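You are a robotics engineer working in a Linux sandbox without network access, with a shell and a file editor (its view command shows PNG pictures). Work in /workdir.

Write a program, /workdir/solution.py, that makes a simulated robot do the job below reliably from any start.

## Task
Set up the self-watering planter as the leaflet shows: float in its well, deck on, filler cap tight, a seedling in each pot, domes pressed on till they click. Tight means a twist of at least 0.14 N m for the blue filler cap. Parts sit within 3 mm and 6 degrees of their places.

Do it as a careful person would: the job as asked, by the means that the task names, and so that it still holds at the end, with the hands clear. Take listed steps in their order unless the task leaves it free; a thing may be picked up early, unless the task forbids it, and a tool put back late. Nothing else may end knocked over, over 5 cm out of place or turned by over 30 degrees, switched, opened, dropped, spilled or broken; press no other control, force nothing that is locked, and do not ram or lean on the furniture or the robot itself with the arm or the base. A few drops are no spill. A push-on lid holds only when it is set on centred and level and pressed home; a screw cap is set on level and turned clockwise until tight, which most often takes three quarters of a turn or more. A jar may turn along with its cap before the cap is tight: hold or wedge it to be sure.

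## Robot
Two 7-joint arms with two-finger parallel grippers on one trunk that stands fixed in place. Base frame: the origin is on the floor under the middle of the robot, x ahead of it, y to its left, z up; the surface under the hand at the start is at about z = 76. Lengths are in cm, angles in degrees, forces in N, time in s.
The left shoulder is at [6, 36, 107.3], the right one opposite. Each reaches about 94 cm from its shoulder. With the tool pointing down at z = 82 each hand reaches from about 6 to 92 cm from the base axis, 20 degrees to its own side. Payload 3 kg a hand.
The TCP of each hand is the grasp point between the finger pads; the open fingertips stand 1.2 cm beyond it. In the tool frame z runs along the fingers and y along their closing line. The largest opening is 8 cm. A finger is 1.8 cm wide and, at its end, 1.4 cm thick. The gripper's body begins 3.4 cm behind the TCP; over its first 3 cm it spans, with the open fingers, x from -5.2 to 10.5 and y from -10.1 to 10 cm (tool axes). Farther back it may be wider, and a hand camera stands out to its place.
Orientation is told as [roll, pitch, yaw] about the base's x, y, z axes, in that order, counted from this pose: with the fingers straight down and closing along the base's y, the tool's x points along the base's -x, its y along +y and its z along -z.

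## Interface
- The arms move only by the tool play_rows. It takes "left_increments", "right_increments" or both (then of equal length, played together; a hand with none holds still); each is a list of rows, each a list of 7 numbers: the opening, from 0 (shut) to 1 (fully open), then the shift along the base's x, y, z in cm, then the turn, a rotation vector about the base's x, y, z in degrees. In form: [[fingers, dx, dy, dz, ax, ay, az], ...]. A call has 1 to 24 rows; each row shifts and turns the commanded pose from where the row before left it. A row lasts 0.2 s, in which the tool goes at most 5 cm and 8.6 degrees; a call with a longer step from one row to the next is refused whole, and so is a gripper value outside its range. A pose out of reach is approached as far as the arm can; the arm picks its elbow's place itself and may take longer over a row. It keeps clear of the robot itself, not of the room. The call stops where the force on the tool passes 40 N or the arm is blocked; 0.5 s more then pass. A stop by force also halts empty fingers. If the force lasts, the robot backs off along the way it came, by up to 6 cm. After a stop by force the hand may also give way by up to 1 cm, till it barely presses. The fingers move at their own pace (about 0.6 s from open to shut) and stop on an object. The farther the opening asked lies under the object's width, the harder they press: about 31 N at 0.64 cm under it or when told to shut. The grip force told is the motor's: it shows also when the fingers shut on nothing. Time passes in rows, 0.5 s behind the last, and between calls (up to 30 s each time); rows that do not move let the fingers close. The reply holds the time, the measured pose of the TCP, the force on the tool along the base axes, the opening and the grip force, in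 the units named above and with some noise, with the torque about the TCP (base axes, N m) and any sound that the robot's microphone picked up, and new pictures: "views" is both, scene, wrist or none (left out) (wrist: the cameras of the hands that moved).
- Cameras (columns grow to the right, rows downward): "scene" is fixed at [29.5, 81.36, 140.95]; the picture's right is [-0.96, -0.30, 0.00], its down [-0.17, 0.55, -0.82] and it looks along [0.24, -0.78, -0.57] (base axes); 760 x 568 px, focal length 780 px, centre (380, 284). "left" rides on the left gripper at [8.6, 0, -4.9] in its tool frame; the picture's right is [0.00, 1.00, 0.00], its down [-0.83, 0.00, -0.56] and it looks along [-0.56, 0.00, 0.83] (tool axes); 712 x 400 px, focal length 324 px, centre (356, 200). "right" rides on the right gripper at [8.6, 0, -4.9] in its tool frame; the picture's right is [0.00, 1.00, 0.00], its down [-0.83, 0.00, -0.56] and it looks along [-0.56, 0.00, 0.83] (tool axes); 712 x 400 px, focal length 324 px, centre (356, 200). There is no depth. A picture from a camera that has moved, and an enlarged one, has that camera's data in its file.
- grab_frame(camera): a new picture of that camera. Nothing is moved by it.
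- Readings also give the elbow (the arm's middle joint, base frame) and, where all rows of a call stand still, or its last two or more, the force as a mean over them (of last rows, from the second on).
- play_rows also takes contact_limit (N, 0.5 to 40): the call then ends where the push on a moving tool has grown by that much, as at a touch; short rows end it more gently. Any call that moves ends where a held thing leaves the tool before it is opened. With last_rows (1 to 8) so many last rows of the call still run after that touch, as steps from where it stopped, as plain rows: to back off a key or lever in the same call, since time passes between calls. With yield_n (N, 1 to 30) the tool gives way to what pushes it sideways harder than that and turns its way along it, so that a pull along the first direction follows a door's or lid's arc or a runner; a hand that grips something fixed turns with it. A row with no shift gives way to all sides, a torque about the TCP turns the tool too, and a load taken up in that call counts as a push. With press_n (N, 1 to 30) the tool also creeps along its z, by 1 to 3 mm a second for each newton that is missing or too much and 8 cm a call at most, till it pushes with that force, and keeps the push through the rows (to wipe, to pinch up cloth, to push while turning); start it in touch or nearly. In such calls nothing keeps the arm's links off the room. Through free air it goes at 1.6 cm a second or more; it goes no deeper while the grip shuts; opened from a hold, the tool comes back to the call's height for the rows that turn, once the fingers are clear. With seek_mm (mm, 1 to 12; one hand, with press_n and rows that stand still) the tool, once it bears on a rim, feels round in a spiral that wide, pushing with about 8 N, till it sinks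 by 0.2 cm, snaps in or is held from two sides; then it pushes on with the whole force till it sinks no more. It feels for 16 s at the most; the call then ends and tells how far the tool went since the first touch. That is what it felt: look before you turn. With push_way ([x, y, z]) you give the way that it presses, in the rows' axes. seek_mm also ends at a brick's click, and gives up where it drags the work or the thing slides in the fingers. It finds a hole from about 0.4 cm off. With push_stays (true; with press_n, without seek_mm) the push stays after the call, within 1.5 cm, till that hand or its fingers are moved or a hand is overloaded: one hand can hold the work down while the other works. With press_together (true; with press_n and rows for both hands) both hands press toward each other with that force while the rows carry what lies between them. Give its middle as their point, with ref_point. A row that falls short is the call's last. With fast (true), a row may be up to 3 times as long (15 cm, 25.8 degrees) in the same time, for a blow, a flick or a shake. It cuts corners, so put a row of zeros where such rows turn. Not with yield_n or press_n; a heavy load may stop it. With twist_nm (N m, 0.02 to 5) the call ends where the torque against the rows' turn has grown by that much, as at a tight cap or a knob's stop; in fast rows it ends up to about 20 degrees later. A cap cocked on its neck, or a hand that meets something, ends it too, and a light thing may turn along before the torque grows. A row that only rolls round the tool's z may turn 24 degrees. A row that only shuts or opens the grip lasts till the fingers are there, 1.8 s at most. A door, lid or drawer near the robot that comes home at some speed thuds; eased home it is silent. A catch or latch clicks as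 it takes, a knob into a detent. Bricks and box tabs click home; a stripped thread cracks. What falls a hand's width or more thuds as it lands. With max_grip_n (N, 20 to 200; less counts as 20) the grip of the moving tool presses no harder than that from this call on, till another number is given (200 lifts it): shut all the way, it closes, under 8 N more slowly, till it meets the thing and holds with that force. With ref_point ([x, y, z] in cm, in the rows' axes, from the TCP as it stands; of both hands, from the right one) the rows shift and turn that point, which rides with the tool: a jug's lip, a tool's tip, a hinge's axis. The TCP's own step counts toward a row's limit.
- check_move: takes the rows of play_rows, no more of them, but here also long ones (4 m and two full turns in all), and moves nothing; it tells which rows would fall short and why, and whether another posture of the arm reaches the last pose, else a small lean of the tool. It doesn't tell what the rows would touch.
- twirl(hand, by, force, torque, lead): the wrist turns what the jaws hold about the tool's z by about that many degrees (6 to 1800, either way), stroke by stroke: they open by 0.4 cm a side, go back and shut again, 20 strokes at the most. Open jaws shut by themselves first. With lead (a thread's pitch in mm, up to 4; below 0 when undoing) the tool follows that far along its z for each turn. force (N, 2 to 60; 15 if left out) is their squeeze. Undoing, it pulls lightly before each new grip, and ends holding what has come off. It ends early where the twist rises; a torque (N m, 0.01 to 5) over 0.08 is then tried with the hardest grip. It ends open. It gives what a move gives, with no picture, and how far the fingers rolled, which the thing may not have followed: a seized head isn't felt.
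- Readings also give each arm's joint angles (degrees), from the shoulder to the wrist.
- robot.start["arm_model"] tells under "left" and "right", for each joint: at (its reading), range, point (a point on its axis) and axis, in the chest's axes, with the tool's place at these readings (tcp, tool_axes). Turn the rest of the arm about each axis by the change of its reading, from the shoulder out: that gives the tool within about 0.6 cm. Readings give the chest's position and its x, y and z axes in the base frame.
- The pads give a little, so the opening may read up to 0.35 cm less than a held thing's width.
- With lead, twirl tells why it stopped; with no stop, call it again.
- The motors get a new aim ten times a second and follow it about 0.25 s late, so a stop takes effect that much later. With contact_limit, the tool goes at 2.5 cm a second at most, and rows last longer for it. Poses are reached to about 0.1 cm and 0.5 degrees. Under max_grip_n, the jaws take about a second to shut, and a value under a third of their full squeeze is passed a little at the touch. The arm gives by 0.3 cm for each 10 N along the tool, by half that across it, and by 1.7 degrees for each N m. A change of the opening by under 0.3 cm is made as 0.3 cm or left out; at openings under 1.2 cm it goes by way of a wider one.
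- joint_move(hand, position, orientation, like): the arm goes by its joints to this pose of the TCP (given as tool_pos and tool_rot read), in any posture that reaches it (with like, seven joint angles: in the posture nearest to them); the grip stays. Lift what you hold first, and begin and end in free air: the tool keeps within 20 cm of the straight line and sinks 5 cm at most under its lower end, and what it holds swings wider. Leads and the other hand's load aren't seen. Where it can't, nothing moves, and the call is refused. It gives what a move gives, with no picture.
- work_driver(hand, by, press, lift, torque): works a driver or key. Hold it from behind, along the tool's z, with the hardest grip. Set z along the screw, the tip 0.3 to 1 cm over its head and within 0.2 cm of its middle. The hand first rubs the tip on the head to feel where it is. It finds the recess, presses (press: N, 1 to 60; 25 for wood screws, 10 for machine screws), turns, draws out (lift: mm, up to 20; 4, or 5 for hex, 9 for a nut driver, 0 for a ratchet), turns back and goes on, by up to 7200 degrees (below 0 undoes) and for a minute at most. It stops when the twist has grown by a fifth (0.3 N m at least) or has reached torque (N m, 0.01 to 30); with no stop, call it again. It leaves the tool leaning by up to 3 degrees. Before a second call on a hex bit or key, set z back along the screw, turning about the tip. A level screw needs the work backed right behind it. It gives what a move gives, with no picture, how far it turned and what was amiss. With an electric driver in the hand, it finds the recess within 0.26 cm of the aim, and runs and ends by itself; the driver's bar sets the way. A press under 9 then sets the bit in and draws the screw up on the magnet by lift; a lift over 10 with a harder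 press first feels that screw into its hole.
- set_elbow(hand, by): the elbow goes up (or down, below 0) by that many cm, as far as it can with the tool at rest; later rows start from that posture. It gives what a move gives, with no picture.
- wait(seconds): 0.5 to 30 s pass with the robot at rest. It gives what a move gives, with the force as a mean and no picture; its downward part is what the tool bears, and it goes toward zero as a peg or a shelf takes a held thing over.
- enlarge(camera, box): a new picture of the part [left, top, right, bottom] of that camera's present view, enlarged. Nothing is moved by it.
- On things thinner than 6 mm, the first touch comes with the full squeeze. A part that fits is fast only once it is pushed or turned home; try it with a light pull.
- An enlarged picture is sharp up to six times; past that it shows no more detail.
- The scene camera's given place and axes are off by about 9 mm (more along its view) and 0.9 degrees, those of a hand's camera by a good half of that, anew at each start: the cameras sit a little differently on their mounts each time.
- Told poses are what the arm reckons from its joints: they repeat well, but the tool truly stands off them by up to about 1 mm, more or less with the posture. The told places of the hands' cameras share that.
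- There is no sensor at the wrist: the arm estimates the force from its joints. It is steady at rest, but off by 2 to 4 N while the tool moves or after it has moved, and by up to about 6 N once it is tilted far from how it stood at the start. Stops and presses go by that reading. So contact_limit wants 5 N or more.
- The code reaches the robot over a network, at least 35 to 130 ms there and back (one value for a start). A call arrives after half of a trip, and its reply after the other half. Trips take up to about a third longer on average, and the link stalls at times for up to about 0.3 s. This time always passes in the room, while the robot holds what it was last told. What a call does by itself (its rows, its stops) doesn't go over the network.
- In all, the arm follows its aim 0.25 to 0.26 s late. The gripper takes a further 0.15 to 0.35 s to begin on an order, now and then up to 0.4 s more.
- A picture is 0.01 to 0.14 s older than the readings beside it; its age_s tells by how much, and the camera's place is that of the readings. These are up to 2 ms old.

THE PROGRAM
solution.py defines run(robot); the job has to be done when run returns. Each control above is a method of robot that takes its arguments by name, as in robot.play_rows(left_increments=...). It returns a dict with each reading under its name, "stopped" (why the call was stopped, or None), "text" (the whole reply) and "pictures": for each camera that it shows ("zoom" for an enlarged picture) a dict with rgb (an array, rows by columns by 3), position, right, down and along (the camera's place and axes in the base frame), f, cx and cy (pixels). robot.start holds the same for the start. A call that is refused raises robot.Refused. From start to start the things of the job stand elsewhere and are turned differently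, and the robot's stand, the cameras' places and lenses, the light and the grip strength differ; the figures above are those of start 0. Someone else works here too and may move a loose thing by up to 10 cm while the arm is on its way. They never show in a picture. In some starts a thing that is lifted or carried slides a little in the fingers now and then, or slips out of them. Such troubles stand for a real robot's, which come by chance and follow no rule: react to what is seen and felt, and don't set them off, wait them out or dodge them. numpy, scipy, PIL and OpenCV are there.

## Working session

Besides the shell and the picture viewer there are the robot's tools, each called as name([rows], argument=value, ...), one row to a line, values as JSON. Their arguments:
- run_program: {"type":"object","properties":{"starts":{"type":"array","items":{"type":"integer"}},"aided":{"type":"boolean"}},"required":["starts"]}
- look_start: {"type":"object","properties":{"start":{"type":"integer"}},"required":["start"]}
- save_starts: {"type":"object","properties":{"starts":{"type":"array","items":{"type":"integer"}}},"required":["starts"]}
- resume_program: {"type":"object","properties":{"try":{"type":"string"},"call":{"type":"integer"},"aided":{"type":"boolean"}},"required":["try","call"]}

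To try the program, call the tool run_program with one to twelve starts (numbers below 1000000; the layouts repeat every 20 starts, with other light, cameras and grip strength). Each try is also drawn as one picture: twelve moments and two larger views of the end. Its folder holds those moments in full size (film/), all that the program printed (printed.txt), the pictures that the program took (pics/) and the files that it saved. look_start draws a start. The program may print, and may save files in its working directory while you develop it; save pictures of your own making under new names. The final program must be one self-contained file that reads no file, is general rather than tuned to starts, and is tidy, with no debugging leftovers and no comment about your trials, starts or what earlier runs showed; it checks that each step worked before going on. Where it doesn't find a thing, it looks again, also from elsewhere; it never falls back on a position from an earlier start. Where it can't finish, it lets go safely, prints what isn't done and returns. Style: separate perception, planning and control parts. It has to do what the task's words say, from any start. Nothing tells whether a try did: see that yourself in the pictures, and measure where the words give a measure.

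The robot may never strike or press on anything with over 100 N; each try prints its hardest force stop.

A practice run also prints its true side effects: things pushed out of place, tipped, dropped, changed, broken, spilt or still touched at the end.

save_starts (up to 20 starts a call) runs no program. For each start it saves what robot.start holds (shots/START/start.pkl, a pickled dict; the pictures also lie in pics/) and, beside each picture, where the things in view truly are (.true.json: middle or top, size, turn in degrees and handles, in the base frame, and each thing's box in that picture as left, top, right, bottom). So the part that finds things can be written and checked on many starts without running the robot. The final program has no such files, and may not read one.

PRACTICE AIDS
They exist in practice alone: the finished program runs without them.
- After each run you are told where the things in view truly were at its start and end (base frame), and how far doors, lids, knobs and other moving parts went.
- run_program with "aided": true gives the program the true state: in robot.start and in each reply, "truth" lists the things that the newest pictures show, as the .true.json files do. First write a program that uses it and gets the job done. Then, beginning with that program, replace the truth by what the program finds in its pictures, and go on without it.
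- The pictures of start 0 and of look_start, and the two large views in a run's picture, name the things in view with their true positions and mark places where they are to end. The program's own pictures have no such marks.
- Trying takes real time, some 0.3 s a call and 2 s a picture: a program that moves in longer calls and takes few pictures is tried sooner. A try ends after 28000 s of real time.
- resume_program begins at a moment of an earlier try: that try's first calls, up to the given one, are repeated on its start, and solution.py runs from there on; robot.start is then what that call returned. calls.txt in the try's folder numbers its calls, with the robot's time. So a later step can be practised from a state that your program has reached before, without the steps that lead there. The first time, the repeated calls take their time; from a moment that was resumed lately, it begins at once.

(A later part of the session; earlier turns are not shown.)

```bash
cd /workdir && cat src/00* src/10* src/20*
```

```text
"""Set up the self-watering planter: float, deck, filler cap, pots, seedlings, domes.

Parts of this file, in order: geometry, part models, perception, planning, control, the job.
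Lengths are in cm, angles in degrees, forces in N, all in the robot's base frame unless said otherwise.
"""
import itertools
import re
from contextlib import contextmanager
from functools import partial

import cv2
import numpy as np
from scipy import ndimage
from scipy.linalg import block_diag
from scipy.spatial.transform import Rotation

# ======================================================================================================
# Geometry
# ======================================================================================================

EX, EY, EZ = np.eye(3)
TOOL_DOWN = np.diag([-1.0, 1.0, -1.0])
HANDS = ("left", "right")
SIDE = {"left": 1, "right": -1}


def norm(v, axis=-1):
    return np.linalg.norm(v, axis=axis)


def unit(v):
    v = np.asarray(v, float)
    return v / np.maximum(norm(v), 1e-9)[..., None]


def wrap(angle):
    return (angle + 180.0) % 360.0 - 180.0


def turn(vector):
    """Rotation matrix (or matrices) of a rotation vector in degrees."""
    return Rotation.from_rotvec(np.array(vector, float), degrees=True).as_matrix()


def turn_vector(matrix):
    return Rotation.from_matrix(matrix).as_rotvec(degrees=True)


def angle_between(a, b):
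    return np.degrees(np.arccos(np.clip(np.sum(unit(a) * unit(b), axis=-1), -1, 1)))


def bearing(v):
    """The way that a vector points, seen from above."""
    return np.degrees(np.arctan2(v[..., 1], v[..., 0]))


def swing(a, b):
    """The shortest rotation vector that takes direction a to direction b."""
    axis = np.cross(a, b) + 1e-9 * EX
    return unit(axis) * angle_between(a, b)[..., None]


def tilted(tilt, way):
    """The rotation that tilts z by that much toward that bearing."""
    return turn(way * EZ) @ turn(tilt * EY)


def tool_rotation(yaw, lean=0.0):
    """Tool pointing down, turned by yaw; a positive lean lowers the camera's side."""
    return turn(yaw * EZ) @ turn(-lean * EY) @ TOOL_DOWN


def grid(*axes):
    return np.stack(np.meshgrid(*axes, indexing="ij"), axis=-1).reshape(-1, len(axes)).astype(float)


def span(half, step):
    """Evenly spaced values around zero."""
    n = int(round(half / step))
    return np.arange(-n, n + 1) * step


def box_distance(points, low, high):
    d = np.maximum(np.asarray(low, np.float32) - points, points - np.asarray(high, np.float32))
    return norm(np.maximum(d, 0)) + np.minimum(d.max(axis=-1), 0)


class Pose:
    """A place p and a rotation R, whose columns are the frame's axes."""

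    def __init__(self, p=(0, 0, 0), R=None):
        self.p = np.array(p, float)
        self.R = np.eye(3) if R is None else np.array(R, float)

    def __matmul__(self, other):
        return Pose(self.p + self.R @ other.p, self.R @ other.R)

    def inverse(self):
        return Pose(-self.R.T @ self.p, self.R.T)

    def rigid(self):
        """Rid of rounding errors, which would grow where poses are worked out of one another again and again."""
        return Pose(self.p, turn(turn_vector(self.R)))

    def to_world(self, points):
        return np.asarray(points) @ self.R.T + self.p

    def to_local(self, points):
        return (np.asarray(points) - self.p) @ self.R

    def shifted(self, by):
        return Pose(self.p + by, self.R)

    def along(self, distance):
        """Shifted along its own z."""
        return self.shifted(distance * self.axis)

    def aligned(self, axis):
        """Turned the shortest way till its z has that direction."""
        return Pose(self.p, turn(swing(self.axis, axis)) @ self.R)

    def off(self, other):
        """The distance and the angle to another pose."""
        return norm(self.p - other.p), norm(turn_vector(self.R @ other.R.T))

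    def at_height(self, z):
        return Pose([self.p[0], self.p[1], z], self.R)

    @property
    def axis(self):
        return self.R[:, 2]

    @property
    def tilt(self):
        return float(angle_between(self.axis, EZ))

    @property
    def yaw(self):
        return bearing(self.R[:, 0])


class Trouble(Exception):
    """A step went wrong in a way that a new look and a new try may mend."""


class Lost(Trouble):
    """A thing isn't where it was thought to be."""

    def __init__(self, thing, message):
        super().__init__(message)
        self.thing = thing


# ======================================================================================================
# Part models: each in its own frame, z up, with the origin in the middle of its foot
# ======================================================================================================

def circle(radius, z, x=0.0, gap=0.35):
    """Points along a level circle, and its direction at each."""
    a = np.linspace(0, 2 * np.pi, max(10, int(2 * np.pi * radius / gap)), endpoint=False)
    return np.c_[x + radius * np.cos(a), radius * np.sin(a), z + 0 * a], np.c_[-np.sin(a), np.cos(a), 0 * a]


def line(a, b, gap=0.35):
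    a, b = np.array(a, float), np.array(b, float)
    n = max(2, int(norm(b - a) / gap))
    return a + ((np.arange(n) + 0.5) / n)[:, None] * (b - a), np.tile(unit(b - a), (n, 1))


def rectangle(x, y, z, gap=0.7):
    corners = [(x, y, z), (-x, y, z), (-x, -y, z), (x, -y, z)]
    return joined(line(corners[i - 1], corners[i], gap) for i in range(4))


def joined(curves):
    return tuple(np.vstack(part) for part in zip(*curves))


def box_skin(low, high, gap):
    """Points over the faces of a box."""
    points = grid(*(np.linspace(a, b, int(np.ceil((b - a) / gap)) + 1) for a, b in zip(low, high)))
    return points[box_distance(points, low, high) > -1e-3]


class Shape:
    """A box. Other shapes tell their own solid, edges and colours."""

    round = False

    def __init__(self, name, low, high):
        self.name, self.low, self.high = name, np.array(low, float), np.array(high, float)
        self.middle, self.height = (self.low + self.high) / 2, self.high[2]
        self.skin = box_skin(low, high, max(1.0, max(self.high - self.low) / 16))
        self.edges = rectangle(high[0], high[1], high[2])
        self.patches = []

    def distance(self, points):
        """Signed distance to the room that the thing takes up."""
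        return box_distance(points, self.low, self.high)

    def opaque(self, points):
        return self.distance(points) < -0.03

    def curves(self, eye):
        return self.edges

    def hides(self, points, eye):
        """Which of the points the thing covers for that eye."""
        way = eye - points + 1e-9
        a, b = (self.low - points) / way, (self.high - points) / way
        enter, leave = np.minimum(a, b).max(axis=1).clip(0), np.maximum(a, b).min(axis=1).clip(max=1)
        hit = enter < leave
        along = enter[hit, None] + (leave - enter)[hit, None] * np.linspace(0.1, 0.99, 20) ** 1.6
        hit[hit] = self.opaque(points[hit, None] + along[..., None] * way[hit, None]).any(axis=1)
        return hit

    def outline(self, eye):
        """The points and directions of the edges that show from there."""
        points, tangents = self.curves(eye)
        shown = ~self.hides(points, eye)
        return points[shown], tangents[shown]


class Turned(Shape):
    """A body of revolution, given by (radius, height) pairs."""

    round = True
    CELL, MARGIN = 0.025, 4.0

    def __init__(self, name, profile, rims, walls, patches, solid=None):
        self.radius, height = np.max(profile, axis=0)
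        super().__init__(name, (-self.radius, -self.radius, 0), (self.radius, self.radius, height))
        inside = self.section(profile)
        self.distances = self.CELL * (ndimage.distance_transform_edt(~inside) - ndimage.distance_transform_edt(inside))
        self.solid = ndimage.binary_erosion(self.section(solid or profile), iterations=2, border_value=1)
        self.walls = walls
        self.edges = joined(circle(r, z) for r, z in rims)
        self.patches = [(colour, joined(circle(r, z, gap=0.8) for r, z in rings)[0]) for colour, rings in patches]
        steps = [np.linspace(a, b, int(norm(np.subtract(b, a)) / 0.9) + 2) for a, b in zip(profile, profile[1:])]
        self.skin = joined(circle(r, z, gap=0.7) for r, z in np.unique(np.vstack(steps), axis=0) if r > 0)[0]

    def section(self, profile):
        size = np.array([self.height + 2 * self.MARGIN, self.radius + self.MARGIN]) / self.CELL
        corners = np.rint((np.array(profile) + [0, self.MARGIN]) / self.CELL).astype(np.int32)
        return cv2.fillPoly(np.zeros(size.astype(int), np.uint8), [corners], 1) > 0

    def look_up(self, table, points):
        row = np.rint((points[..., 2] + self.MARGIN) / self.CELL).astype(int)
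        column = np.rint(np.hypot(points[..., 0], points[..., 1]) / self.CELL).astype(int)
        return table[row.clip(0, table.shape[0] - 1), column.clip(0, table.shape[1] - 1)]

    def distance(self, points):
        return np.maximum(self.look_up(self.distances, points), super().distance(points))

    def opaque(self, points):
        return self.look_up(self.solid, points)

    def curves(self, eye):
        curves = [self.edges]
        for (r0, z0), (r1, z1) in self.walls:
            grazing = (r0 + (r1 - r0) / (z1 - z0) * (eye[2] - z0)) / max(np.hypot(eye[0], eye[1]), 1e-6)
            if abs(grazing) < 0.97:
                for a in np.arctan2(eye[1], eye[0]) + np.arccos(grazing) * np.array([1, -1]):
                    out = np.array([np.cos(a), np.sin(a), 0])
                    curves.append(line(r0 * out + z0 * EZ, r1 * out + z1 * EZ))
        return joined(curves)


class Cap(Turned):
    """Its top edge is rounded and shows where the sight line grazes it; on the near side, the knurl's end shows."""

    def curves(self, eye):
        core, along = circle(1.42, 1.3, gap=0.25)
        out, normal = np.cross(along, EZ), unit(np.cross(eye - core, along))
        normal *= np.sign(np.sum(normal * (out + EZ), axis=1, keepdims=True))
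        near_side = np.sum((eye - core) * out, axis=1, keepdims=True) > 0.2
        return joined([super().curves(eye), (core + np.where(near_side, 0.19 * out - 0.09 * EZ, 0.2 * normal), along)])


class Trough(Shape):
    """An open box with rounded edges, a ledge for the deck along each long wall, and the float's well."""

    HALF, WALL, HEIGHT, FLOOR, ROUNDING = (13.49, 3.7), 0.47, 5.8, 0.4, 0.16
    LEDGE_Y, LEDGE_Z = 2.8, 5.27
    WELL_X, WELL_OUTER, WELL_INNER, WELL_TOP = 10.4, 1.26, 0.91, 3.41

    def __init__(self):
        (x, y), top = self.HALF, self.HEIGHT
        super().__init__("trough", (-x, -y, 0), (x, y, top))
        ledges = [line((-12.5, at, self.LEDGE_Z), (12.5, at, self.LEDGE_Z), 1.2)
                  for at in (-self.LEDGE_Y, self.LEDGE_Y)]
        well = [circle(r, self.WELL_TOP, self.WELL_X, 0.25) for r in (self.WELL_OUTER, self.WELL_INNER)]
        self.edges = joined(ledges + well)
        self.patches = [("white", grid(span(12, 2), (-3, 0, 3), (top,))),
                        ("not white", rectangle(x + 3.5, y + 4, 2.0, 3.0)[0])]

    def curves(self, eye):
        """A rounded edge shows sharply only where the sight line grazes it."""
        curves, r, top, (x, y) = [self.edges], self.ROUNDING, self.HEIGHT, self.HALF
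        for (out, along, half, length), side in itertools.product(((EX, EY, x, y), (EY, EX, y, x)), (1, -1)):
            for inset, z, facing, up in ((r, top - r, 1, 1), (self.WALL - r, top - r, -1, 1), (r, r + 0.07, 1, -1)):
                axis = side * (half - inset) * out + z * EZ
                normal = unit(np.cross(eye - axis, along))
                normal = normal * np.sign(normal[2] * up)
                if (normal @ out) * side * facing > -0.05:
                    point, reach = axis + r * normal, (length - 0.6) * along
                    curves.append(line(point - reach, point + reach, 0.03 * length + 0.2))
        return joined(curves)

    def opaque(self, points):
        return self.distance(points) < -0.09

    def distance(self, points):
        x, y = np.subtract(self.HALF, self.WALL)
        hollow = np.minimum(box_distance(points, (-x, -y, self.LEDGE_Z), (x, y, 99)),
                            box_distance(points, (-x, -self.LEDGE_Y, self.FLOOR), (x, self.LEDGE_Y, 99)))
        walls = np.maximum(super().distance(points), -hollow)
        out = np.hypot(points[..., 0] - self.WELL_X, points[..., 1])
        well = np.maximum(np.maximum(out - self.WELL_OUTER, self.WELL_INNER - out), points[..., 2] - self.WELL_TOP)
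        return np.minimum(walls, np.maximum(well, -points[..., 2]))


class Deck(Shape):
    HALF, THICKNESS = (12.9, 3.1), 0.5
    HOLES_X, HOLE = (-8.8, -2.4, 4.0), 2.1
    NECK_X, NECK_OUTER, NECK_INNER, NECK_TOP = 10.4, 1.28, 0.94, 2.12

    def __init__(self):
        (x, y), top = self.HALF, self.THICKNESS
        super().__init__("deck", (-x, -y, 0), (x, y, self.NECK_TOP))
        self.skin = np.vstack([box_skin((-x, -y, 0), (x, y, top), 1.3),
                               circle(self.NECK_OUTER, self.NECK_TOP, self.NECK_X)[0]])
        self.neck = joined(circle(r, self.NECK_TOP, self.NECK_X, 0.25) for r in (self.NECK_OUTER, self.NECK_INNER))
        self.edges = joined([rectangle(x, y, top), *(circle(self.HOLE, top, hole) for hole in self.HOLES_X), self.neck])
        face = grid(span(12, 1.5), span(2.6, 1.3), (top,))
        self.patches = [("green", face[self.distance(face) < 0.05]),
                        ("not green", rectangle(x + 1.5, y + 1.5, top, 2.5)[0]),
                        ("not green", joined(circle(0.8, top, hole) for hole in self.HOLES_X)[0])]

    def curves(self, eye):
        """From close by the lower edge counts too. Edge on, the plate is one line, which would match any other."""
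        if abs(eye[2] - self.THICKNESS) < 0.08 * abs(eye[1]):
            return self.neck
        return joined([self.edges, rectangle(*self.HALF, 0)]) if norm(eye[1:]) < 11.5 else self.edges

    def distance(self, points):
        x, y = self.HALF
        plate = box_distance(points, (-x, -y, 0), (x, y, self.THICKNESS))
        holes = np.min([np.hypot(points[..., 0] - hole, points[..., 1]) for hole in self.HOLES_X], axis=0)
        out = np.hypot(points[..., 0] - self.NECK_X, points[..., 1])
        neck = np.maximum(out - self.NECK_OUTER, abs(points[..., 2] - self.NECK_TOP / 2) - self.NECK_TOP / 2)
        return np.maximum(np.minimum(plate, neck), np.maximum(self.HOLE - holes, self.NECK_INNER - out))


class Stand(Shape):
    """The two battens on which the deck lies at first, in the deck's frame."""

    def __init__(self):
        super().__init__("deck's stand", (-6.4, -3.1, -1.2), (6.4, 3.1, 0))

    def distance(self, points):
        return np.maximum(super().distance(points), 5.6 - abs(points[..., 0]))


class Board(Shape):
    HALF, THICKNESS, RIM = (30.0, 10.0), 1.1, 0.22

    def __init__(self):
        (x, y), top = self.HALF, self.THICKNESS
        super().__init__("work board", (-x, -y, 0), (x, y, top))
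< truncated lines 372-419 >
...],
              solid=[(0, 0), (1.3, 0), (1.65, 3.5), (1.65, 4.5), (0.1, 4.5), (0.1, 5.8), (1, 5.9), (1, 6.4), (0, 6.4)],
              rims=[(1.3, 0.14), (1.65, 4.49)],
              walls=[((1.3, 0), (1.65, 3.5)), ((1.65, 3.5), (1.65, 4.5))],
              patches=[("soil", [(0.9, 0.5), (1.1, 2.0), (1.2, 3.5)]), ("leaf", [(0.3, 6.1)])])
DOME = Turned("dome",
              profile=[(2.15, 0), (2.41, 0), (2.41, 0.5), (2.34, 3.0), (1.7, 3.9), (0.5, 4.45), (0.5, 4.7), (0, 4.7),
                       (0, 4.3), (1.6, 3.8), (2.15, 2.9)],
              solid=[(2.15, 0), (2.41, 0), (2.41, 0.5), (2.15, 0.5)],
              rims=[(2.14, 0), (2.42, 0), (2.42, 0.5), (2.14, 0.5), (0.5, 4.62)],
              walls=[((2.35, 1.2), (2.35, 2.9))],
              patches=[("white line", [(2.25, 0.25)]), ("white line", [(0.1, 4.6)])])


class Thing:
    """One thing on the table, where it was last seen, and how well its edges and all of it met the pictures."""

    def __init__(self, shape, pose):
        self.shape, self.pose = shape, pose
        self.match = self.score = 0.0

    @property
    def name(self):
        return self.shape.name

    @property
    def certainty(self):
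        """For a thing that was expected here: good edges will do, as shadow and glare upset colours."""
        return max(self.score, self.match - 0.08)

    @property
    def middle(self):
        return self.pose.to_world(self.shape.middle)

    @property
    def skin(self):
        return self.pose.to_world(self.shape.skin)

    def distance(self, points):
        return self.shape.distance(self.pose.to_local(points))

    def outline(self, eye):
        points, tangents = self.shape.outline(self.pose.to_local(eye))
        return self.pose.to_world(points), tangents @ self.pose.R.T

    def move_to(self, pose):
        """Takes a new pose; a round thing keeps its turn about its axis, which can't be seen."""
        self.pose = Pose(pose.p, self.pose.R).aligned(pose.axis) if self.shape.round else pose

    def hides(self, points, eye):
        return self.shape.hides(self.pose.to_local(points), self.pose.to_local(eye))


class Assembly(Shape):
    """The planter as far as it is built, in the frame of its trough. Only the plainest parts lend it their edges."""

    def __init__(self, things):
        super().__init__("planter", TROUGH.low, TROUGH.high)
        self.parts = [Thing(thing.shape, things[0].pose.inverse() @ thing.pose) for thing in things]
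        top = max(self.parts, key=lambda part: part.shape is DECK)
        self.patches = [(colour, top.pose.to_world(points)) for colour, points in top.shape.patches[:2]]

    def outline(self, eye):
        curves = []
        for part in self.parts:
            if part.shape in (TROUGH, DECK, POT):
                points, tangents = part.outline(eye)
                hidden = np.any([other.hides(points, eye) & (other is not part) for other in self.parts], axis=0)
                curves.append((points[~hidden], tangents[~hidden]))
        return joined(curves)


# ======================================================================================================
# Perception: pictures
# ======================================================================================================

FINGER = Shape("finger", (-1.3, -0.1, -0.9), (1.3, 1.9, 1.5))
FINGER_ROOT = Shape("finger", (-1.5, 0.0, -4.0), (1.5, 3.2, -0.5))

# Ranges of the measures in View.hues, which are logarithms: ratios of the channels, and the brightness.
COLOURS = {
    "pale": dict(warm=(-0.4, 0.4), purple=(-0.2, 0.2), light=(4.6, 9)),
    "grey blue": dict(warm=(-0.3, -0.03), purple=(-0.17, 0.1), light=(4.2, 9)),
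    "white": dict(warm=(-0.02, 0.35), purple=(-0.17, 0.15), light=(4.5, 9)),
    "wood": dict(warm=(0.45, 1.7), purple=(-0.45, -0.06), light=(4.1, 9)),
    "blue": dict(red=(-9, -0.14), blue=(0.14, 9)),
    "green": dict(red=(-9, -0.12), blue=(-0.55, -0.04), purple=(-9, -0.22)),
    "leaf": dict(red=(-9, -0.12), blue=(-9, -0.5)),
    "red": dict(red=(0.36, 9), crimson=(0.3, 9)),
    "clay": dict(red=(0.38, 1.0), purple=(0.0, 0.6), light=(3.2, 9)),
    "soil": dict(red=(0.0, 0.52), blue=(-0.55, 0.05), light=(0, 4.05)),
}
BOARD_COLOUR = np.array([5.06, 5.18, 5.22], np.float32)


def ramp(x, low, high):
    return np.clip((x - low) / (high - low), 0, 1)


class Camera:
    """What is learned about one hand's camera: how it truly sits on its mount, and its colour cast."""

    def __init__(self):
        self.mount = Pose()
        self.cast = np.zeros(3, np.float32)

    def balance(self, view):
        """Takes the cast from the work board, which is the bluest of the pale surfaces."""
        pale = view.colour("pale", 1) > 0.9
        if pale.sum() > 500:
            logs = np.log(view.smooth(1)[pale] + 6)
            warm = logs[:, 0] - logs[:, 2]
            self.cast = np.median(logs[warm <= np.percentile(warm, 25)], axis=0) - BOARD_COLOUR
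        view.maps.clear()


class View:
    """One picture of a hand's camera, and the measurements that are made in it."""

    DIRECTIONS = 8

    def __init__(self, camera, picture, tool, opening):
        axes = np.c_[picture["right"], picture["down"], picture["along"]]
        self.camera, self.tool = camera, tool
        self.told = Pose(picture["position"], Rotation.from_matrix(axes).as_matrix())
        self.f, self.centre = picture["f"], np.array([picture["cx"], picture["cy"]]) - 0.5
        self.rgb = np.asarray(picture["rgb"], np.uint8)[..., :3]
        self.size = np.array(self.rgb.shape[1::-1])
        self.fingers = [Thing(shape, tool @ Pose(side * opening / 2 * EY, np.diag([side, side, 1])))
                        for side in (1, -1) for shape in (FINGER, FINGER_ROOT)]
        self.maps = {}

    @property
    def eye(self):
        return self.remembered(self.camera.mount, lambda: self.told @ self.camera.mount)

    def pixels(self, seen):
        """Pixels of points that are given in the camera's frame."""
        return self.f * seen[..., :2] / np.maximum(seen[..., 2:], 0.1) + self.centre

    def project(self, points):
        return self.pixels(self.eye.to_local(points))

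    def scale(self, point):
        """Pixels to the centimetre at that point."""
        return self.f / max(self.eye.to_local(point)[2], 1.0)

    def shows(self, points, others=()):
        """Which points lie in the picture and are not covered by the fingers or by other things."""
        pixels, eye = self.project(points), self.eye.p
        shown = np.all((pixels > 3) & (pixels < self.size - 4), axis=-1)
        column, row = pixels[shown].astype(int).T
        by_fingers = not self.clear_of(self.fingers, 0)[row, column].all()
        for other in (*(self.fingers if by_fingers else ()), *others):
            if shown.any():
                shown[shown] = ~other.hides(points[shown], eye)
        return shown

    def outline(self, thing, others=()):
        """The thing's edge points that show, with their pixels and the edges' normals in the picture."""
        points, tangents = thing.outline(self.eye.p)
        shown = self.shows(points, [other for other in others if other is not thing])
        if thing.shape.round:
            column, row = (self.project(points[shown]) / 4).astype(int).T
            shown[shown] = self.colour("leaf", 2)[row, column] < 0.15
        points, pixels = points[shown], self.project(points[shown])
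        along = unit(self.project(points + 0.01 * tangents[shown]) - pixels)
        return points, pixels, np.c_[-along[:, 1], along[:, 0]]

    def remembered(self, key, make):
        if key not in self.maps:
            self.maps[key] = make()
        return self.maps[key]

    def smooth(self, level):
        """The picture, halved that many times."""
        if level == 0:
            return self.remembered(0, lambda: cv2.GaussianBlur(self.rgb.astype(np.float32), (0, 0), 0.7))
        return self.remembered(level, lambda: cv2.pyrDown(self.smooth(level - 1)))

    def edges_near(self, pixels, normals, reach):
        """How far along each normal the likeliest edge lies, within reach pixels, and whether there is one."""
        level = int(np.clip(np.log2(reach / 3), 0, 3))
        reach = reach / 2 ** level
        steps = span(reach + 1, 0.5)
        along = np.c_[normals[:, 1], -normals[:, 0]]
        taps = []
        for aside in (-1.5, 0, 1.5):
            at = np.float32(pixels[:, None] / 2 ** level + steps[:, None] * normals[:, None] + aside * along[:, None])
            taps.append(cv2.remap(self.smooth(level), at, None, cv2.INTER_LINEAR, borderMode=cv2.BORDER_REPLICATE))
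        colours = sum(taps) / 3
        slope = norm(colours[:, 2:] - colours[:, :-2])
        before, here, after = slope[:, :-2], slope[:, 1:-1], slope[:, 2:]
        contrast = here / (norm(colours[:, 2:-2]) + 20)
        straight = here > 0.6 * norm(taps[2] - taps[0])[:, 2:-2]
        grain = np.clip(np.percentile(slope, 35), 1.2, 2.5)
        peak = (here >= after) & (here > before) & (contrast > 0.02) & (here > grain) & straight
        merit = peak * np.sqrt(contrast.clip(max=0.3)) * np.exp(-(steps[2:-2] / reach) ** 2)
        best = np.arange(len(pixels)), merit.argmax(axis=1)
        between = 0.25 * (before - after)[best] / np.minimum((before - 2 * here + after)[best], -1e-6)
        return (steps[2:-2][best[1]] + between) * 2 ** level, merit[best] > 0

    def edge_map(self, level):
        """For each pixel and direction, how near a clear edge of that direction lies (0 to 255)."""
        def make():
            picture = self.smooth(level)
            brightness = norm(picture)[..., None] + 25
            dx, dy = (cv2.Sobel(picture, -1, *order) / brightness / 8 for order in ((1, 0), (0, 1)))
            strongest = np.argmax(dx ** 2 + dy ** 2, axis=2)[..., None]
            dx, dy = (np.take_along_axis(d, strongest, 2)[..., 0] for d in (dx, dy))
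            ridge = cv2.Canny(np.int16(dx * 1e4), np.int16(dy * 1e4), 100, 150, L2gradient=True) > 0
            power = dx ** 2 + dy ** 2
            clear, angle = ridge * power / (power + 0.025 ** 2), np.arctan2(dy, dx)
            layers = []
            for k in range(self.DIRECTIONS):
                layer = np.uint8(255 * clear * (4 * np.cos(2 * (angle - k * np.pi / self.DIRECTIONS)) - 2.5).clip(0, 1))
                wider = [np.uint8(share * cv2.dilate(layer, cv2.getStructuringElement(cv2.MORPH_ELLIPSE, (n, n))))
                         for n, share in ((3, 0.85), (5, 0.45))]
                layers.append(np.maximum.reduce([layer, *wider]))
            return np.stack(layers, axis=-1)
        return self.remembered(("edges", level), make)

    def cells(self, points, shifts, level):
        """Rows and columns, at that level, of the points under each of the shifts, and which lie in the picture."""
        eye = self.eye
        x, y, z = np.float32(eye.to_local(points)).T[:, None] + np.float32(shifts @ eye.R).T[..., None]
        near = np.float32(self.f / 2 ** level) / np.maximum(z, 1)
        row, column = ((c * near + np.float32(o / 2 ** level + 0.5)).astype(np.int32)
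                       for c, o in zip((y, x), self.centre[::-1]))
        rows, columns = self.smooth(level).shape[:2]
        inside = (row >= 0) & (row < rows) & (column >= 0) & (column < columns)
        return row * inside, column * inside, inside

    def level_for(self, point, tolerance):
        return int(np.clip(np.rint(np.log2(tolerance * self.scale(point) / 1.5)), 0, 4))

    def edge_scores(self, thing, shifts, tolerance, others=(), most=90):
        """How well the thing's edges meet the picture's under each shift, and the number of points tried."""
        points, _, normals = self.outline(thing, others)
        every = len(points) // most + 1
        level = self.level_for(thing.middle, tolerance)
        direction = np.rint(np.arctan2(normals[::every, 1], normals[::every, 0]) / np.pi * self.DIRECTIONS).astype(int)
        row, column, inside = self.cells(points[::every], shifts, level)
        met = self.edge_map(level)[row, column, direction % self.DIRECTIONS] * inside
        return met.sum(axis=1) * (every / 255), len(points)

    def hues(self):
        unclipped = ramp(self.smooth(0).min(axis=2, keepdims=True), 240, 215)
        r, g, b = np.moveaxis(np.log(self.smooth(0) + 6) - self.camera.cast * unclipped, 2, 0)
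        return dict(red=r - g, blue=b - g, warm=r - b, purple=r + b - 2 * g, crimson=r + 1.5 * b - 2.5 * g,
                    light=g, whiteness=np.minimum(r, b))

    def colour(self, name, level, scale=8.0):
        """How much each pixel looks like that colour, from 0 to 1; a line is judged at scale pixels to the cm."""
        if name.startswith("not "):
            return 1 - self.colour(name[4:], level, scale)
        width = 2 * int(0.6 * 1.3 ** np.rint(np.log(scale) / np.log(1.3))) + 1 if name == "white line" else 0

        def pyramid():
            hues = self.hues()
            if width:
                ridge = cv2.morphologyEx(hues["whiteness"], cv2.MORPH_TOPHAT, np.ones((width, width), np.uint8))
                likeness = cv2.dilate(ramp(ridge, 0.08, 0.22) * ramp(abs(hues["warm"]), 0.6, 0.4), np.ones((3, 3)))
            else:
                margins = [np.minimum(hues[hue] - low, high - hues[hue]) / (0.15 if hue == "light" else 0.04)
                           for hue, (low, high) in COLOURS[name].items()]
                likeness = np.prod(ramp(np.array(margins), -1, 1), axis=0)
            levels = itertools.accumulate(range(3), lambda picture, _: cv2.pyrDown(picture), initial=likeness)
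            return [np.uint8(255 * picture + 0.5) for picture in levels]
        return self.remembered((name, width), pyramid)[level] * np.float32(1 / 255)

    def colour_scores(self, thing, shifts, tolerance):
        """For each of the thing's colour patches and each shift: the summed likeness, and the share in view."""
        level = max(self.level_for(thing.middle, tolerance) - 1, 0)
        scores = []
        for name, points in thing.shape.patches:
            row, column, inside = self.cells(thing.pose.to_world(points), shifts, level)
            inside &= self.clear_of(self.fingers, level)[row, column]
            likeness = self.colour(name, level, self.scale(thing.middle))[row, column]
            scores.append([(likeness * inside).mean(axis=1), inside.mean(axis=1)])
        return np.array(scores)

    def clear_of(self, things, level):
        """The pixels on which none of those things shows."""
        def make():
            mask = np.ones(self.smooth(level).shape[:2], np.uint8)
            for thing in things:
                seen = self.eye.to_local(thing.skin)
                corners = self.pixels(seen[seen[:, 2] > 1]) / 2 ** level
                if len(corners):
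                    cv2.fillConvexPoly(mask, cv2.convexHull(np.int32(np.rint(corners))), 0)
            return mask > 0
        return self.remembered((level, *(thing.pose for thing in things)), make)
```

```bash
cd /workdir && cat src/22* src/24* src/26*
```

```text
# ======================================================================================================
# Perception: exact places, by fitting the models' edges to the pictures
# ======================================================================================================

class Belief:
    """Where a thing is expected before it is measured: spreads in cm and degrees along the given axes."""

    def __init__(self, pose, shift=1.0, tilt=10.0, axes=np.eye(3)):
        self.pose = pose
        self.weights = np.kron(np.eye(2), axes.T) / np.r_[np.ones(3) * shift, np.ones(3) * tilt][:, None]

    def error(self, pose):
        return np.r_[pose.p - self.pose.p, turn_vector(pose.R @ self.pose.R.T)]


class Fit:
    """Moves things, and cameras on their mounts, till the things' edges lie on those in the pictures."""

    VIEW_SPREAD = 0.04

    def __init__(self, things, views, others=(), beliefs=None, cameras=(), shifts=None):
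        self.things, self.views, self.others, self.cameras = list(things), views, others, list(cameras)
        self.beliefs = beliefs or [Belief(thing.pose) for thing in things]
        self.shifts = np.zeros((len(views), 3)) if shifts is None else np.array(shifts)
        self.first_shift = 6 * (len(self.things) + len(self.cameras))

    def run(self, *reaches):
        for reach in reaches:
            self.step(reach)
        return self

    def measurements(self, reach):
        """Edge offsets in pixels, their slopes by all unknowns, and how far they were sought."""
        for (i, thing), (j, view) in itertools.product(enumerate(self.things), enumerate(self.views)):
            points, _, normals = view.outline(thing, self.others)
            if len(points) < 5:
                continue
            eye, sought = view.eye, max(reach * view.scale(thing.middle), 1.5)
            seen = eye.to_local(points + self.shifts[j])
            offsets, found = view.edges_near(view.pixels(seen), normals, sought)
            slope = view.f / seen[:, 2:] * np.c_[normals, -np.sum(normals * seen[:, :2], axis=1) / seen[:, 2]]
            by_place = slope @ eye.R.T
            J = np.zeros((len(points), self.first_shift + self.shifts.size))
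            J[:, 6 * i:6 * i + 6] = np.c_[by_place, np.radians(np.cross(points - thing.pose.p, by_place))]
            J[:, self.first_shift + 3 * j:][:, :3] = by_place
            if view.camera in self.cameras:
                k = 6 * (len(self.things) + self.cameras.index(view.camera))
                J[:, k:k + 6] = -np.c_[slope, np.radians(np.cross(seen, slope))]
            yield offsets[found], J[found], np.full(found.sum(), sought)

    def step(self, reach):
        found = list(self.measurements(reach))
        if not found:
            return
        offsets, J, sought = (np.concatenate(part) for part in zip(*found))
        beliefs = self.beliefs + [Belief(Pose(), 0.7, 0.7)] * len(self.cameras)
        poses = [thing.pose for thing in self.things] + [camera.mount for camera in self.cameras]
        stiffness = block_diag(*(b.weights.T @ b.weights for b in beliefs),
                               np.eye(self.shifts.size) / self.VIEW_SPREAD ** 2)
        error = np.concatenate([b.error(pose) for b, pose in zip(beliefs, poses)] + [self.shifts.ravel()])
        change = np.zeros(J.shape[1])
        for _ in range(4):
            weights = 1 / ((0.3 * sought) ** 2 + (offsets - J @ change) ** 2)
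            weighted = J.T * weights
            change = np.linalg.solve(weighted @ J + stiffness, weighted @ offsets - stiffness @ error)
        changes = change[:self.first_shift].reshape(-1, 6)
        for thing, by in zip(self.things, changes):
            thing.pose = Pose(thing.pose.p + by[:3], turn(by[3:]) @ thing.pose.R)
        for camera, by in zip(self.cameras, changes[len(self.things):]):
            camera.mount = camera.mount @ Pose(by[:3], turn(by[3:]))
        self.shifts += change[self.first_shift:].reshape(-1, 3)

    def support(self, within=0.06):
        """The share of the edge points in view that have an edge of the picture right beside them."""
        hits = total = 0
        for thing, (view, shift) in itertools.product(self.things, zip(self.views, self.shifts)):
            points, _, normals = view.outline(thing, self.others)
            if len(points):
                near = max(within * view.scale(thing.middle), 0.8)
                offsets, found = view.edges_near(view.project(points + shift), normals, 2 * near)
                hits, total = hits + np.sum(found & (abs(offsets) < near)), total + len(points)
        return hits / (total + 10)


# ======================================================================================================
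# Perception: finding things, by trying the ways in which they can rest
# ======================================================================================================

TABLE_Z, PAD = 76.0, 0.3
SURE, LIKELY = 0.72, 0.46
FAINT = {PLUG: 0.4}  # less will do for a seedling, whose dark soil shows poorly against its shadow


def axis_rotations(step):
    """Rotations that point a round thing's axis in all directions, about that many degrees apart."""
    rotations = []
    for tilt in np.linspace(0, 180, int(round(180 / step)) + 1):
        for way in np.linspace(0, 360, max(1, int(round(360 / step * np.sin(np.radians(tilt))))), endpoint=False):
            rotations.append(tilted(tilt, way))
    return rotations


def yawed(yaws, roll=0.0):
    return list(turn(np.outer(yaws, EZ)) @ turn(roll * EX))


def best_of(things):
    return max(things, key=lambda thing: thing.score)


class Ground:
    """The height of the table, or of the given things on it, all over the place of work."""

    CELL, LOW, HIGH = 0.25, np.array([10.0, -80.0]), np.array([120.0, 80.0])

    def __init__(self, things=(), height=TABLE_Z):
        self.heights = np.full(((self.HIGH - self.LOW) / self.CELL).astype(int), height, np.float32)
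        for thing in things:
            shape = thing.shape
            inside = grid(*(np.linspace(a + 0.05, b - 0.05, int((b - a) / 0.2) + 1)
                            for a, b in zip(shape.low, shape.high)))
            points = thing.pose.to_world(inside[shape.distance(inside) < 0.05])
            np.maximum.at(self.heights, self.cells(points), points[:, 2] + 0.05)

    def cells(self, points):
        index = ((points[..., :2] - self.LOW) / self.CELL).astype(int).clip(0, np.array(self.heights.shape) - 1)
        return index[..., 0], index[..., 1]

    def under(self, points):
        return self.heights[self.cells(points)]

    def rest(self, shape, R, spots):
        """The origins of the shape, so turned, when it is let down with its middle over each spot."""
        skin = (shape.skin - shape.middle) @ R.T
        skin = skin[skin[:, 2] < skin[:, 2].min() + 2.5]
        skin = skin[::len(skin) // 60 + 1]
        z = (self.under(spots[:, None] + 0.93 * skin[:, :2]) - skin[:, 2]).max(axis=1)
        return np.c_[spots, z] - R @ shape.middle


class Search:
    """Looks for one kind of thing in some pictures."""

    def __init__(self, shape, views, ground, others=()):
        self.shape, self.views, self.ground, self.others = shape, views, ground, list(others)

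    def scores(self, R, places, tolerance, others=()):
        """Colour and edge scores, from 0 to 1, of the shape at each place."""
        thing = Thing(self.shape, Pose(places[len(places) // 2], R))
        shifts = places - thing.pose.p
        likeness, shown = sum(view.colour_scores(thing, shifts, tolerance) for view in self.views).swapaxes(0, 1)
        colour = np.prod(0.05 + 0.95 * likeness / (shown + 0.1), axis=0)
        if tolerance > 1:
            return colour, colour
        met, tried = zip(*(view.edge_scores(thing, shifts, tolerance, others) for view in self.views))
        return colour, sum(met) / (sum(tried) + 15)

    def scan(self, rotations, centre, half, tolerance):
        """The best resting pose for each rotation, near that centre, with its score; the best come first."""
        spots = grid(span(half, tolerance), span(half, tolerance)) + centre[:2]
        found = []
        for R in rotations:
            places = self.ground.rest(self.shape, R, spots)
            colour, edges = self.scores(R, places, tolerance)
            score = colour ** 0.3 * edges ** 0.7
            found.append((score.max(), Pose(places[score.argmax()], R)))
        return sorted(found, key=lambda entry: -entry[0])

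    def fitted(self, belief, reach=0.45):
        """The thing, fitted to the edges from that belief, with its match and score from 0 to 1."""
        thing = Thing(self.shape, belief.pose)
        near = [other for other in self.others if other.distance(thing.middle) < 12 + norm(self.shape.high)]
        fit = Fit([thing], self.views, near, [belief]).run(*np.geomspace(reach, 0.12, 4))
        colour, edges = self.scores(thing.pose.R, thing.pose.p[None], 0.15, near)
        thing.match = float(np.sqrt(edges[0] * fit.support()))
        thing.score = float(colour[0] ** 0.2 * thing.match ** 0.8)
        return thing

    def polish(self, pose, tilt, height=0.2):
        return self.fitted(Belief(pose, (1, 1, height), (tilt, tilt, 10)))

    def near(self, pose, tilt, half=0.9, height=0.08):
        """The thing close to that pose, at about the same height. Long edges are easily taken for their neighbours."""
        def likeliest(poses):
            return max((self.polish(Pose([*start.p[:2], pose.p[2]], pose.R), tilt, height) for start in poses),
                       key=lambda thing: thing.certainty + thing.match - 0.08 * norm(thing.pose.p - pose.p))

        shifts = grid(span(half, 0.15), span(half, 0.15), (0,))
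        colour, edges = self.scores(pose.R, pose.p + shifts, 0.15, self.others)
        starts = {len(shifts) // 2, edges.argmax(), np.argmax(colour ** 0.2 * edges ** 0.8)}
        found = likeliest(pose.shifted(shifts[i]) for i in sorted(starts))
        if found.match < SURE and not self.shape.round:
            found = likeliest(found.pose @ Pose(by) for by in grid(span(0.3, 0.3), span(0.3, 0.3), (0,)))
        return found

    def nudged(self, poses, shifts, tolerance):
        """Of those poses, each under each of the shifts, the one that meets the pictures best."""
        found = []
        for pose in poses:
            colour, edges = self.scores(pose.R, pose.p + shifts, tolerance, self.others)
            score = colour ** 0.2 * edges ** 0.8
            found.append((score.max(), pose.shifted(shifts[score.argmax()])))
        return max(found, key=lambda entry: entry[0])[1]

    def held(self, pose, tool):
        """The thing between the fingers: as expected, or slid and turned about their closing line.

        One picture tells depth poorly, so the thing counts as unmoved unless it shows beside its place.
        """
        def fitted(start, shift, turned, axes=tool.R):
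            return self.fitted(Belief(start, shift, (0.1, turned, 0.1 if self.shape.round else 2), axes))

        sight = tool.to_local(pose.to_world(self.shape.middle)) - tool.to_local(self.views[0].eye.p)
        axes = tool.R @ turn(np.degrees(np.arctan2(sight[0], sight[2])) * EY)
        thing = fitted(pose, (0.1, 0.05, 0.004), 0.1, axes) if self.shape.round else fitted(pose, 0.1, 0.1)
        slid, turned = fitted(pose, (0.15, 0.05, 0.1), 0.1), fitted(pose, (0.15, 0.05, 0.1), 4.0)
        if abs((thing.pose.p - pose.p) @ axes[:, 0]) > 0.2 or slid.match > thing.match + 0.1:
            thing = slid
        if turned.match > slid.match + 0.04 and angle_between(turned.pose.axis, pose.axis) > 2.5:
            thing = turned
        if thing.match < 0.75:
            pivot = tool.along(PAD)
            poses = [pivot @ Pose(R=turn(by * EY)) @ pivot.inverse() @ pose for by in span(40, 4)]
            starts = [self.nudged(poses, grid(span(1.4, 0.2), (0,), span(1.4, 0.2)) @ tool.R.T, 0.2)]
            if self.shape is DECK:  # its long edges are easily taken for each other
                starts += [start.shifted(-drop * EZ) for start in poses for drop in (0, 0.45, 0.9)]
            far = max((fitted(start, (0.15, 0.05, 0.1), 4.0) for start in starts), key=lambda fit: fit.match)
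            if far.match > max(thing.match + 0.08, slid.match + 0.08, 0.55):
                return far
        return thing

    def best(self, poses, *tilts):
        return best_of(self.polish(pose, tilt) for pose in poses for tilt in tilts)

    def long_thing(self, centre, half, tilts=(0.3,), roll=0.0):
        """The best place for a long thing, level but for that roll about its length, anywhere near that centre."""
        found = [entry for quarter in centre[:2] + half / 2 * grid((-1, 1), (-1, 1))
                 for yaws, tolerance in ((range(0, 360, 10), 2.0), (range(0, 180, 5), 1.0))
                 for entry in self.scan(yawed(yaws, roll), quarter, half / 2, tolerance)[:3]]
        for count, yaws, reach, tolerance in ((24, span(7.5, 2.5), 2.4, 0.6), (6, span(2, 1), 0.9, 0.3)):
            found = [self.scan(yawed(pose.yaw + yaws, roll), pose.to_world(self.shape.middle), reach, tolerance)[0]
                     for _, pose in found[:count]]
            found.sort(key=lambda entry: -entry[0])
        pose = self.best([pose for _, pose in found[:3]], *tilts).pose
        variants = [Pose(R=turn(180 * EZ)), Pose(), Pose(0.45 * EY), Pose(-0.45 * EY)]
        R = yawed([pose.yaw], roll)[0]
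        resting = Pose(self.ground.rest(self.shape, R, pose.to_world(self.shape.middle)[None, :2])[0], R)
        return self.best([start @ variant for start in (pose, resting) for variant in variants], max(tilts))

    def fallen_thing(self, centre, half, found):
        """A long thing that may have fallen, and lean or lie upside down; found is the best guess so far."""
        for roll in sorted(span(80, 20), key=abs):
            if roll == 0 or found.certainty < 0.6:
                found = best_of([found, self.long_thing(centre, half, (10,) if roll else (0.3, 4), roll)])
        for _ in range(3):
            if found.score < SURE:
                jolts = [Pose(z * EZ, turn([roll, pitch, 0]))
                         for roll, pitch, z in grid((-10, 0, 10), (-5, 0, 5), (-0.5, 0.5))]
                found = best_of([found, *(self.fitted(Belief(found.pose @ jolt)) for jolt in jolts)])
        upturned = self.polish(found.pose @ Pose(0.5 * EZ, turn(180 * EX)), 4)
        return upturned if upturned.score > found.score + 0.09 else found

    def round_thing(self, centre, half=2.4, again=True):
        """The best pose for a round part near that centre: standing, or else in any way that it can lie."""
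        standing = self.polish(self.scan([np.eye(3)], centre, half, 0.3)[0][1], 4)
        if standing.pose.tilt < 6:
            foot = self.ground.rest(self.shape, np.eye(3), standing.middle[None, :2])[0]
            upright = self.polish(Pose(foot), 0.03, 0.08)
            standing = upright if upright.score > standing.score - 0.06 else standing
        if standing.score > SURE and standing.pose.tilt < 1:
            return standing
        lying = self.best([pose for _, pose in self.scan(axis_rotations(18)[1:], centre, half, 0.4)[:5]], 12)
        lying = best_of([lying, self.polish(lying.pose @ Pose(self.shape.height * EZ, turn(180 * EX)), 12)])
        thing = lying if lying.score > standing.score + (0.02 if lying.pose.tilt > 7 else 0.08) else standing
        if again and thing.score > 0.3 and abs(thing.middle - centre)[:2].max() > half - 0.5:
            return best_of([thing, self.round_thing(thing.middle, half, False)])
        return thing

    def spots(self, low, high, count):
        """The places where the shape's own colours gather in all pictures, the clearest first."""
        xy = grid(np.arange(low[0], high[0], 0.8), np.arange(low[1], high[1], 0.8))
        points = np.vstack([np.c_[xy, self.ground.under(xy) + z] for z in np.linspace(0.9, self.shape.height - 0.9, 3)])
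        name = self.shape.patches[0][0]
        white = [other for other in self.others if other.shape in (TROUGH, LEAFLET) and name == "white line"]
        total, seen = np.zeros(len(points)), np.zeros(len(points))
        for view in self.views:
            level = 1 + int(view.f > 500)
            clear = view.clear_of(view.fingers + white, level)
            scale = view.f * max(-view.eye.axis[2], 0.5) / max(view.eye.p[2] - TABLE_Z - 2, 10)
            blur = max(0.6 * self.shape.radius * scale / 2 ** level, 1)
            here, around = (cv2.GaussianBlur(view.colour(name, level, scale) * clear, (0, 0), n * blur) for n in (1, 3))
            votes = (here - around).clip(0) * (1 - around) ** 4
            row, column, inside = view.cells(points, np.zeros((1, 3)), level)
            inside &= clear[row, column]
            total += (np.log(votes[row, column] + 0.02) * inside)[0]
            seen += inside[0]
        votes = np.exp((total + np.log(0.02)) / (seen + 1))
        for other in self.others:
            votes[other.distance(points) < (1.5 if other.shape is LEAFLET else 0.3)] = 0
        found = []
        while len(found) < count and votes.max() > 0.03:
            found.append(points[votes.argmax()])
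            votes[norm((points - found[-1])[:, :2]) < 3.2] = 0
        return found


def calibrate(things, views, others):
    """Finds how the cameras sit on their mounts, from things that many of their pictures show."""
    def aligned(view, half):
        shifts = grid(span(half, 0.2), span(half, 0.2), span(half, 0.6)) @ view.eye.R.T
        return shifts[np.argmax(sum(view.edge_scores(thing, shifts, 0.2, others, 200)[0] for thing in things))]

    views = [view for view in views if sum(len(view.outline(thing, others)[0]) for thing in things) > 130 * len(things)]
    beliefs = [Belief(thing.pose, (0.5, 0.5, 0.15), (0.5, 0.5, 3)) for thing in things]
    fit = Fit(things, views, others, beliefs, {view.camera for view in views})
    for half in (1.3, 0.6):
        fit.shifts = np.array([aligned(view, half) for view in views]).reshape(-1, 3)
        fit.run(0.3)
    return fit.run(0.25, 0.2, 0.15, 0.1, 0.1).support()


def clearest_views(views, point, others, count):
    """Those of the pictures that show the surroundings of that point best."""
    around = point + grid((-1.5, 1.5), (-1.5, 1.5), (0, 1.5))
    merits = [view.shows(around, others).mean() ** 2 * min(view.scale(point), 30) ** 0.5 for view in views]
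    return [views[i] for i in np.argsort(merits)[::-1][:count] if merits[i] > 0.5]


# ======================================================================================================
# Perception: things that are no part of the job
# ======================================================================================================

class Clutter:
    """The room that other things may take up: what the pictures don't show to be in front of a known surface."""

    CELL, LOW, SIZE = 1.5, np.array([33.0, -78.0, TABLE_Z + 1.0]), np.array([54, 105, 32])
    OVERHANG = 9.0

    def __init__(self):
        self.points = self.LOW + self.CELL * grid(*map(np.arange, self.SIZE))
        self.seen, self.bare = np.zeros((2, len(self.points)), np.float32)
        self.explained = np.zeros(len(self.points), bool)
        self.distances, self.open_table = np.full(self.SIZE, 99.0), np.zeros(self.SIZE[:2], bool)

    def add(self, view, known):
        large = [thing for thing in known if not thing.shape.round]
        backdrop = np.maximum.reduce([view.colour(name, 1) for name in ("pale", "green")]) * ~view.clear_of(large, 1)
        bare = cv2.erode(np.uint8(backdrop + view.colour("wood", 1) > 0.4), np.ones((5, 5), np.uint8))
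        row, column, inside = (a[0] for a in view.cells(self.points, np.zeros((1, 3)), 1))
        inside &= view.clear_of(view.fingers + [thing for thing in known if thing.shape.round], 1)[row, column]
        for thing in large:
            behind = inside & ~view.clear_of([thing], 1)[row, column]
            inside[behind] = ~thing.hides(self.points[behind], view.eye.p)
        self.seen += inside
        self.bare += inside * bare[row, column]

    def conclude(self, known):
        """Keeps the suspect room that is joined to the table or was often seen.

        The unseen room above it counts too, though less, and some way beside that, as a tall thing may overhang.
        """
        for thing in known:
            points = self.points if thing.shape is LEAFLET else self.points * [1, 1, 0] + thing.middle * EZ
            self.explained |= thing.distance(points) < (0.5 if thing.shape is BOARD else 2.2)
        seen, bare, explained = (a.reshape(self.SIZE) for a in (self.seen, self.bare, self.explained))
        unrefuted = bare < 0.05 * seen + 0.1
        labels = ndimage.label(unrefuted & (seen > 4) & ~explained, np.ones((3, 3, 3)))[0]
        often = np.flatnonzero(np.bincount(labels[seen > 8]) > 3)
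        taken = np.isin(labels, [*labels[..., 0].flat, *often]) & (labels > 0)
        above = np.logical_or.accumulate(ndimage.binary_opening(taken, np.ones((2, 2, 1))), axis=2)
        above = ndimage.distance_transform_edt(~above, (self.CELL, self.CELL, 99)) <= self.OVERHANG
        unseen = self.distances_to(ndimage.binary_opening(unrefuted & (seen <= 4), np.ones((3, 3, 3))) & above)
        self.open_table = (bare[..., 0] > 0.6 * seen[..., 0]) & (seen[..., 0] > 1)
        self.distances = np.minimum(self.distances_to(taken), np.maximum(unseen, unseen / 2) + 1.5)

    def distances_to(self, room):
        if not room.any():
            return np.full(self.SIZE, 99.0)
        return self.CELL * (ndimage.distance_transform_edt(~room) - ndimage.distance_transform_edt(room) + room)

    def cells(self, points):
        return tuple(np.moveaxis(np.rint((points - self.LOW) / self.CELL).astype(int).clip(0, self.SIZE - 1), -1, 0))

    def distance(self, points):
        return np.maximum(self.distances[self.cells(points)], self.LOW[0] - points[..., 0])

    def is_open(self, points):
        """Whether the table was seen to be bare at those points."""
        return self.open_table[self.cells(points)[:2]] & (points[..., 0] > self.LOW[0])
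```

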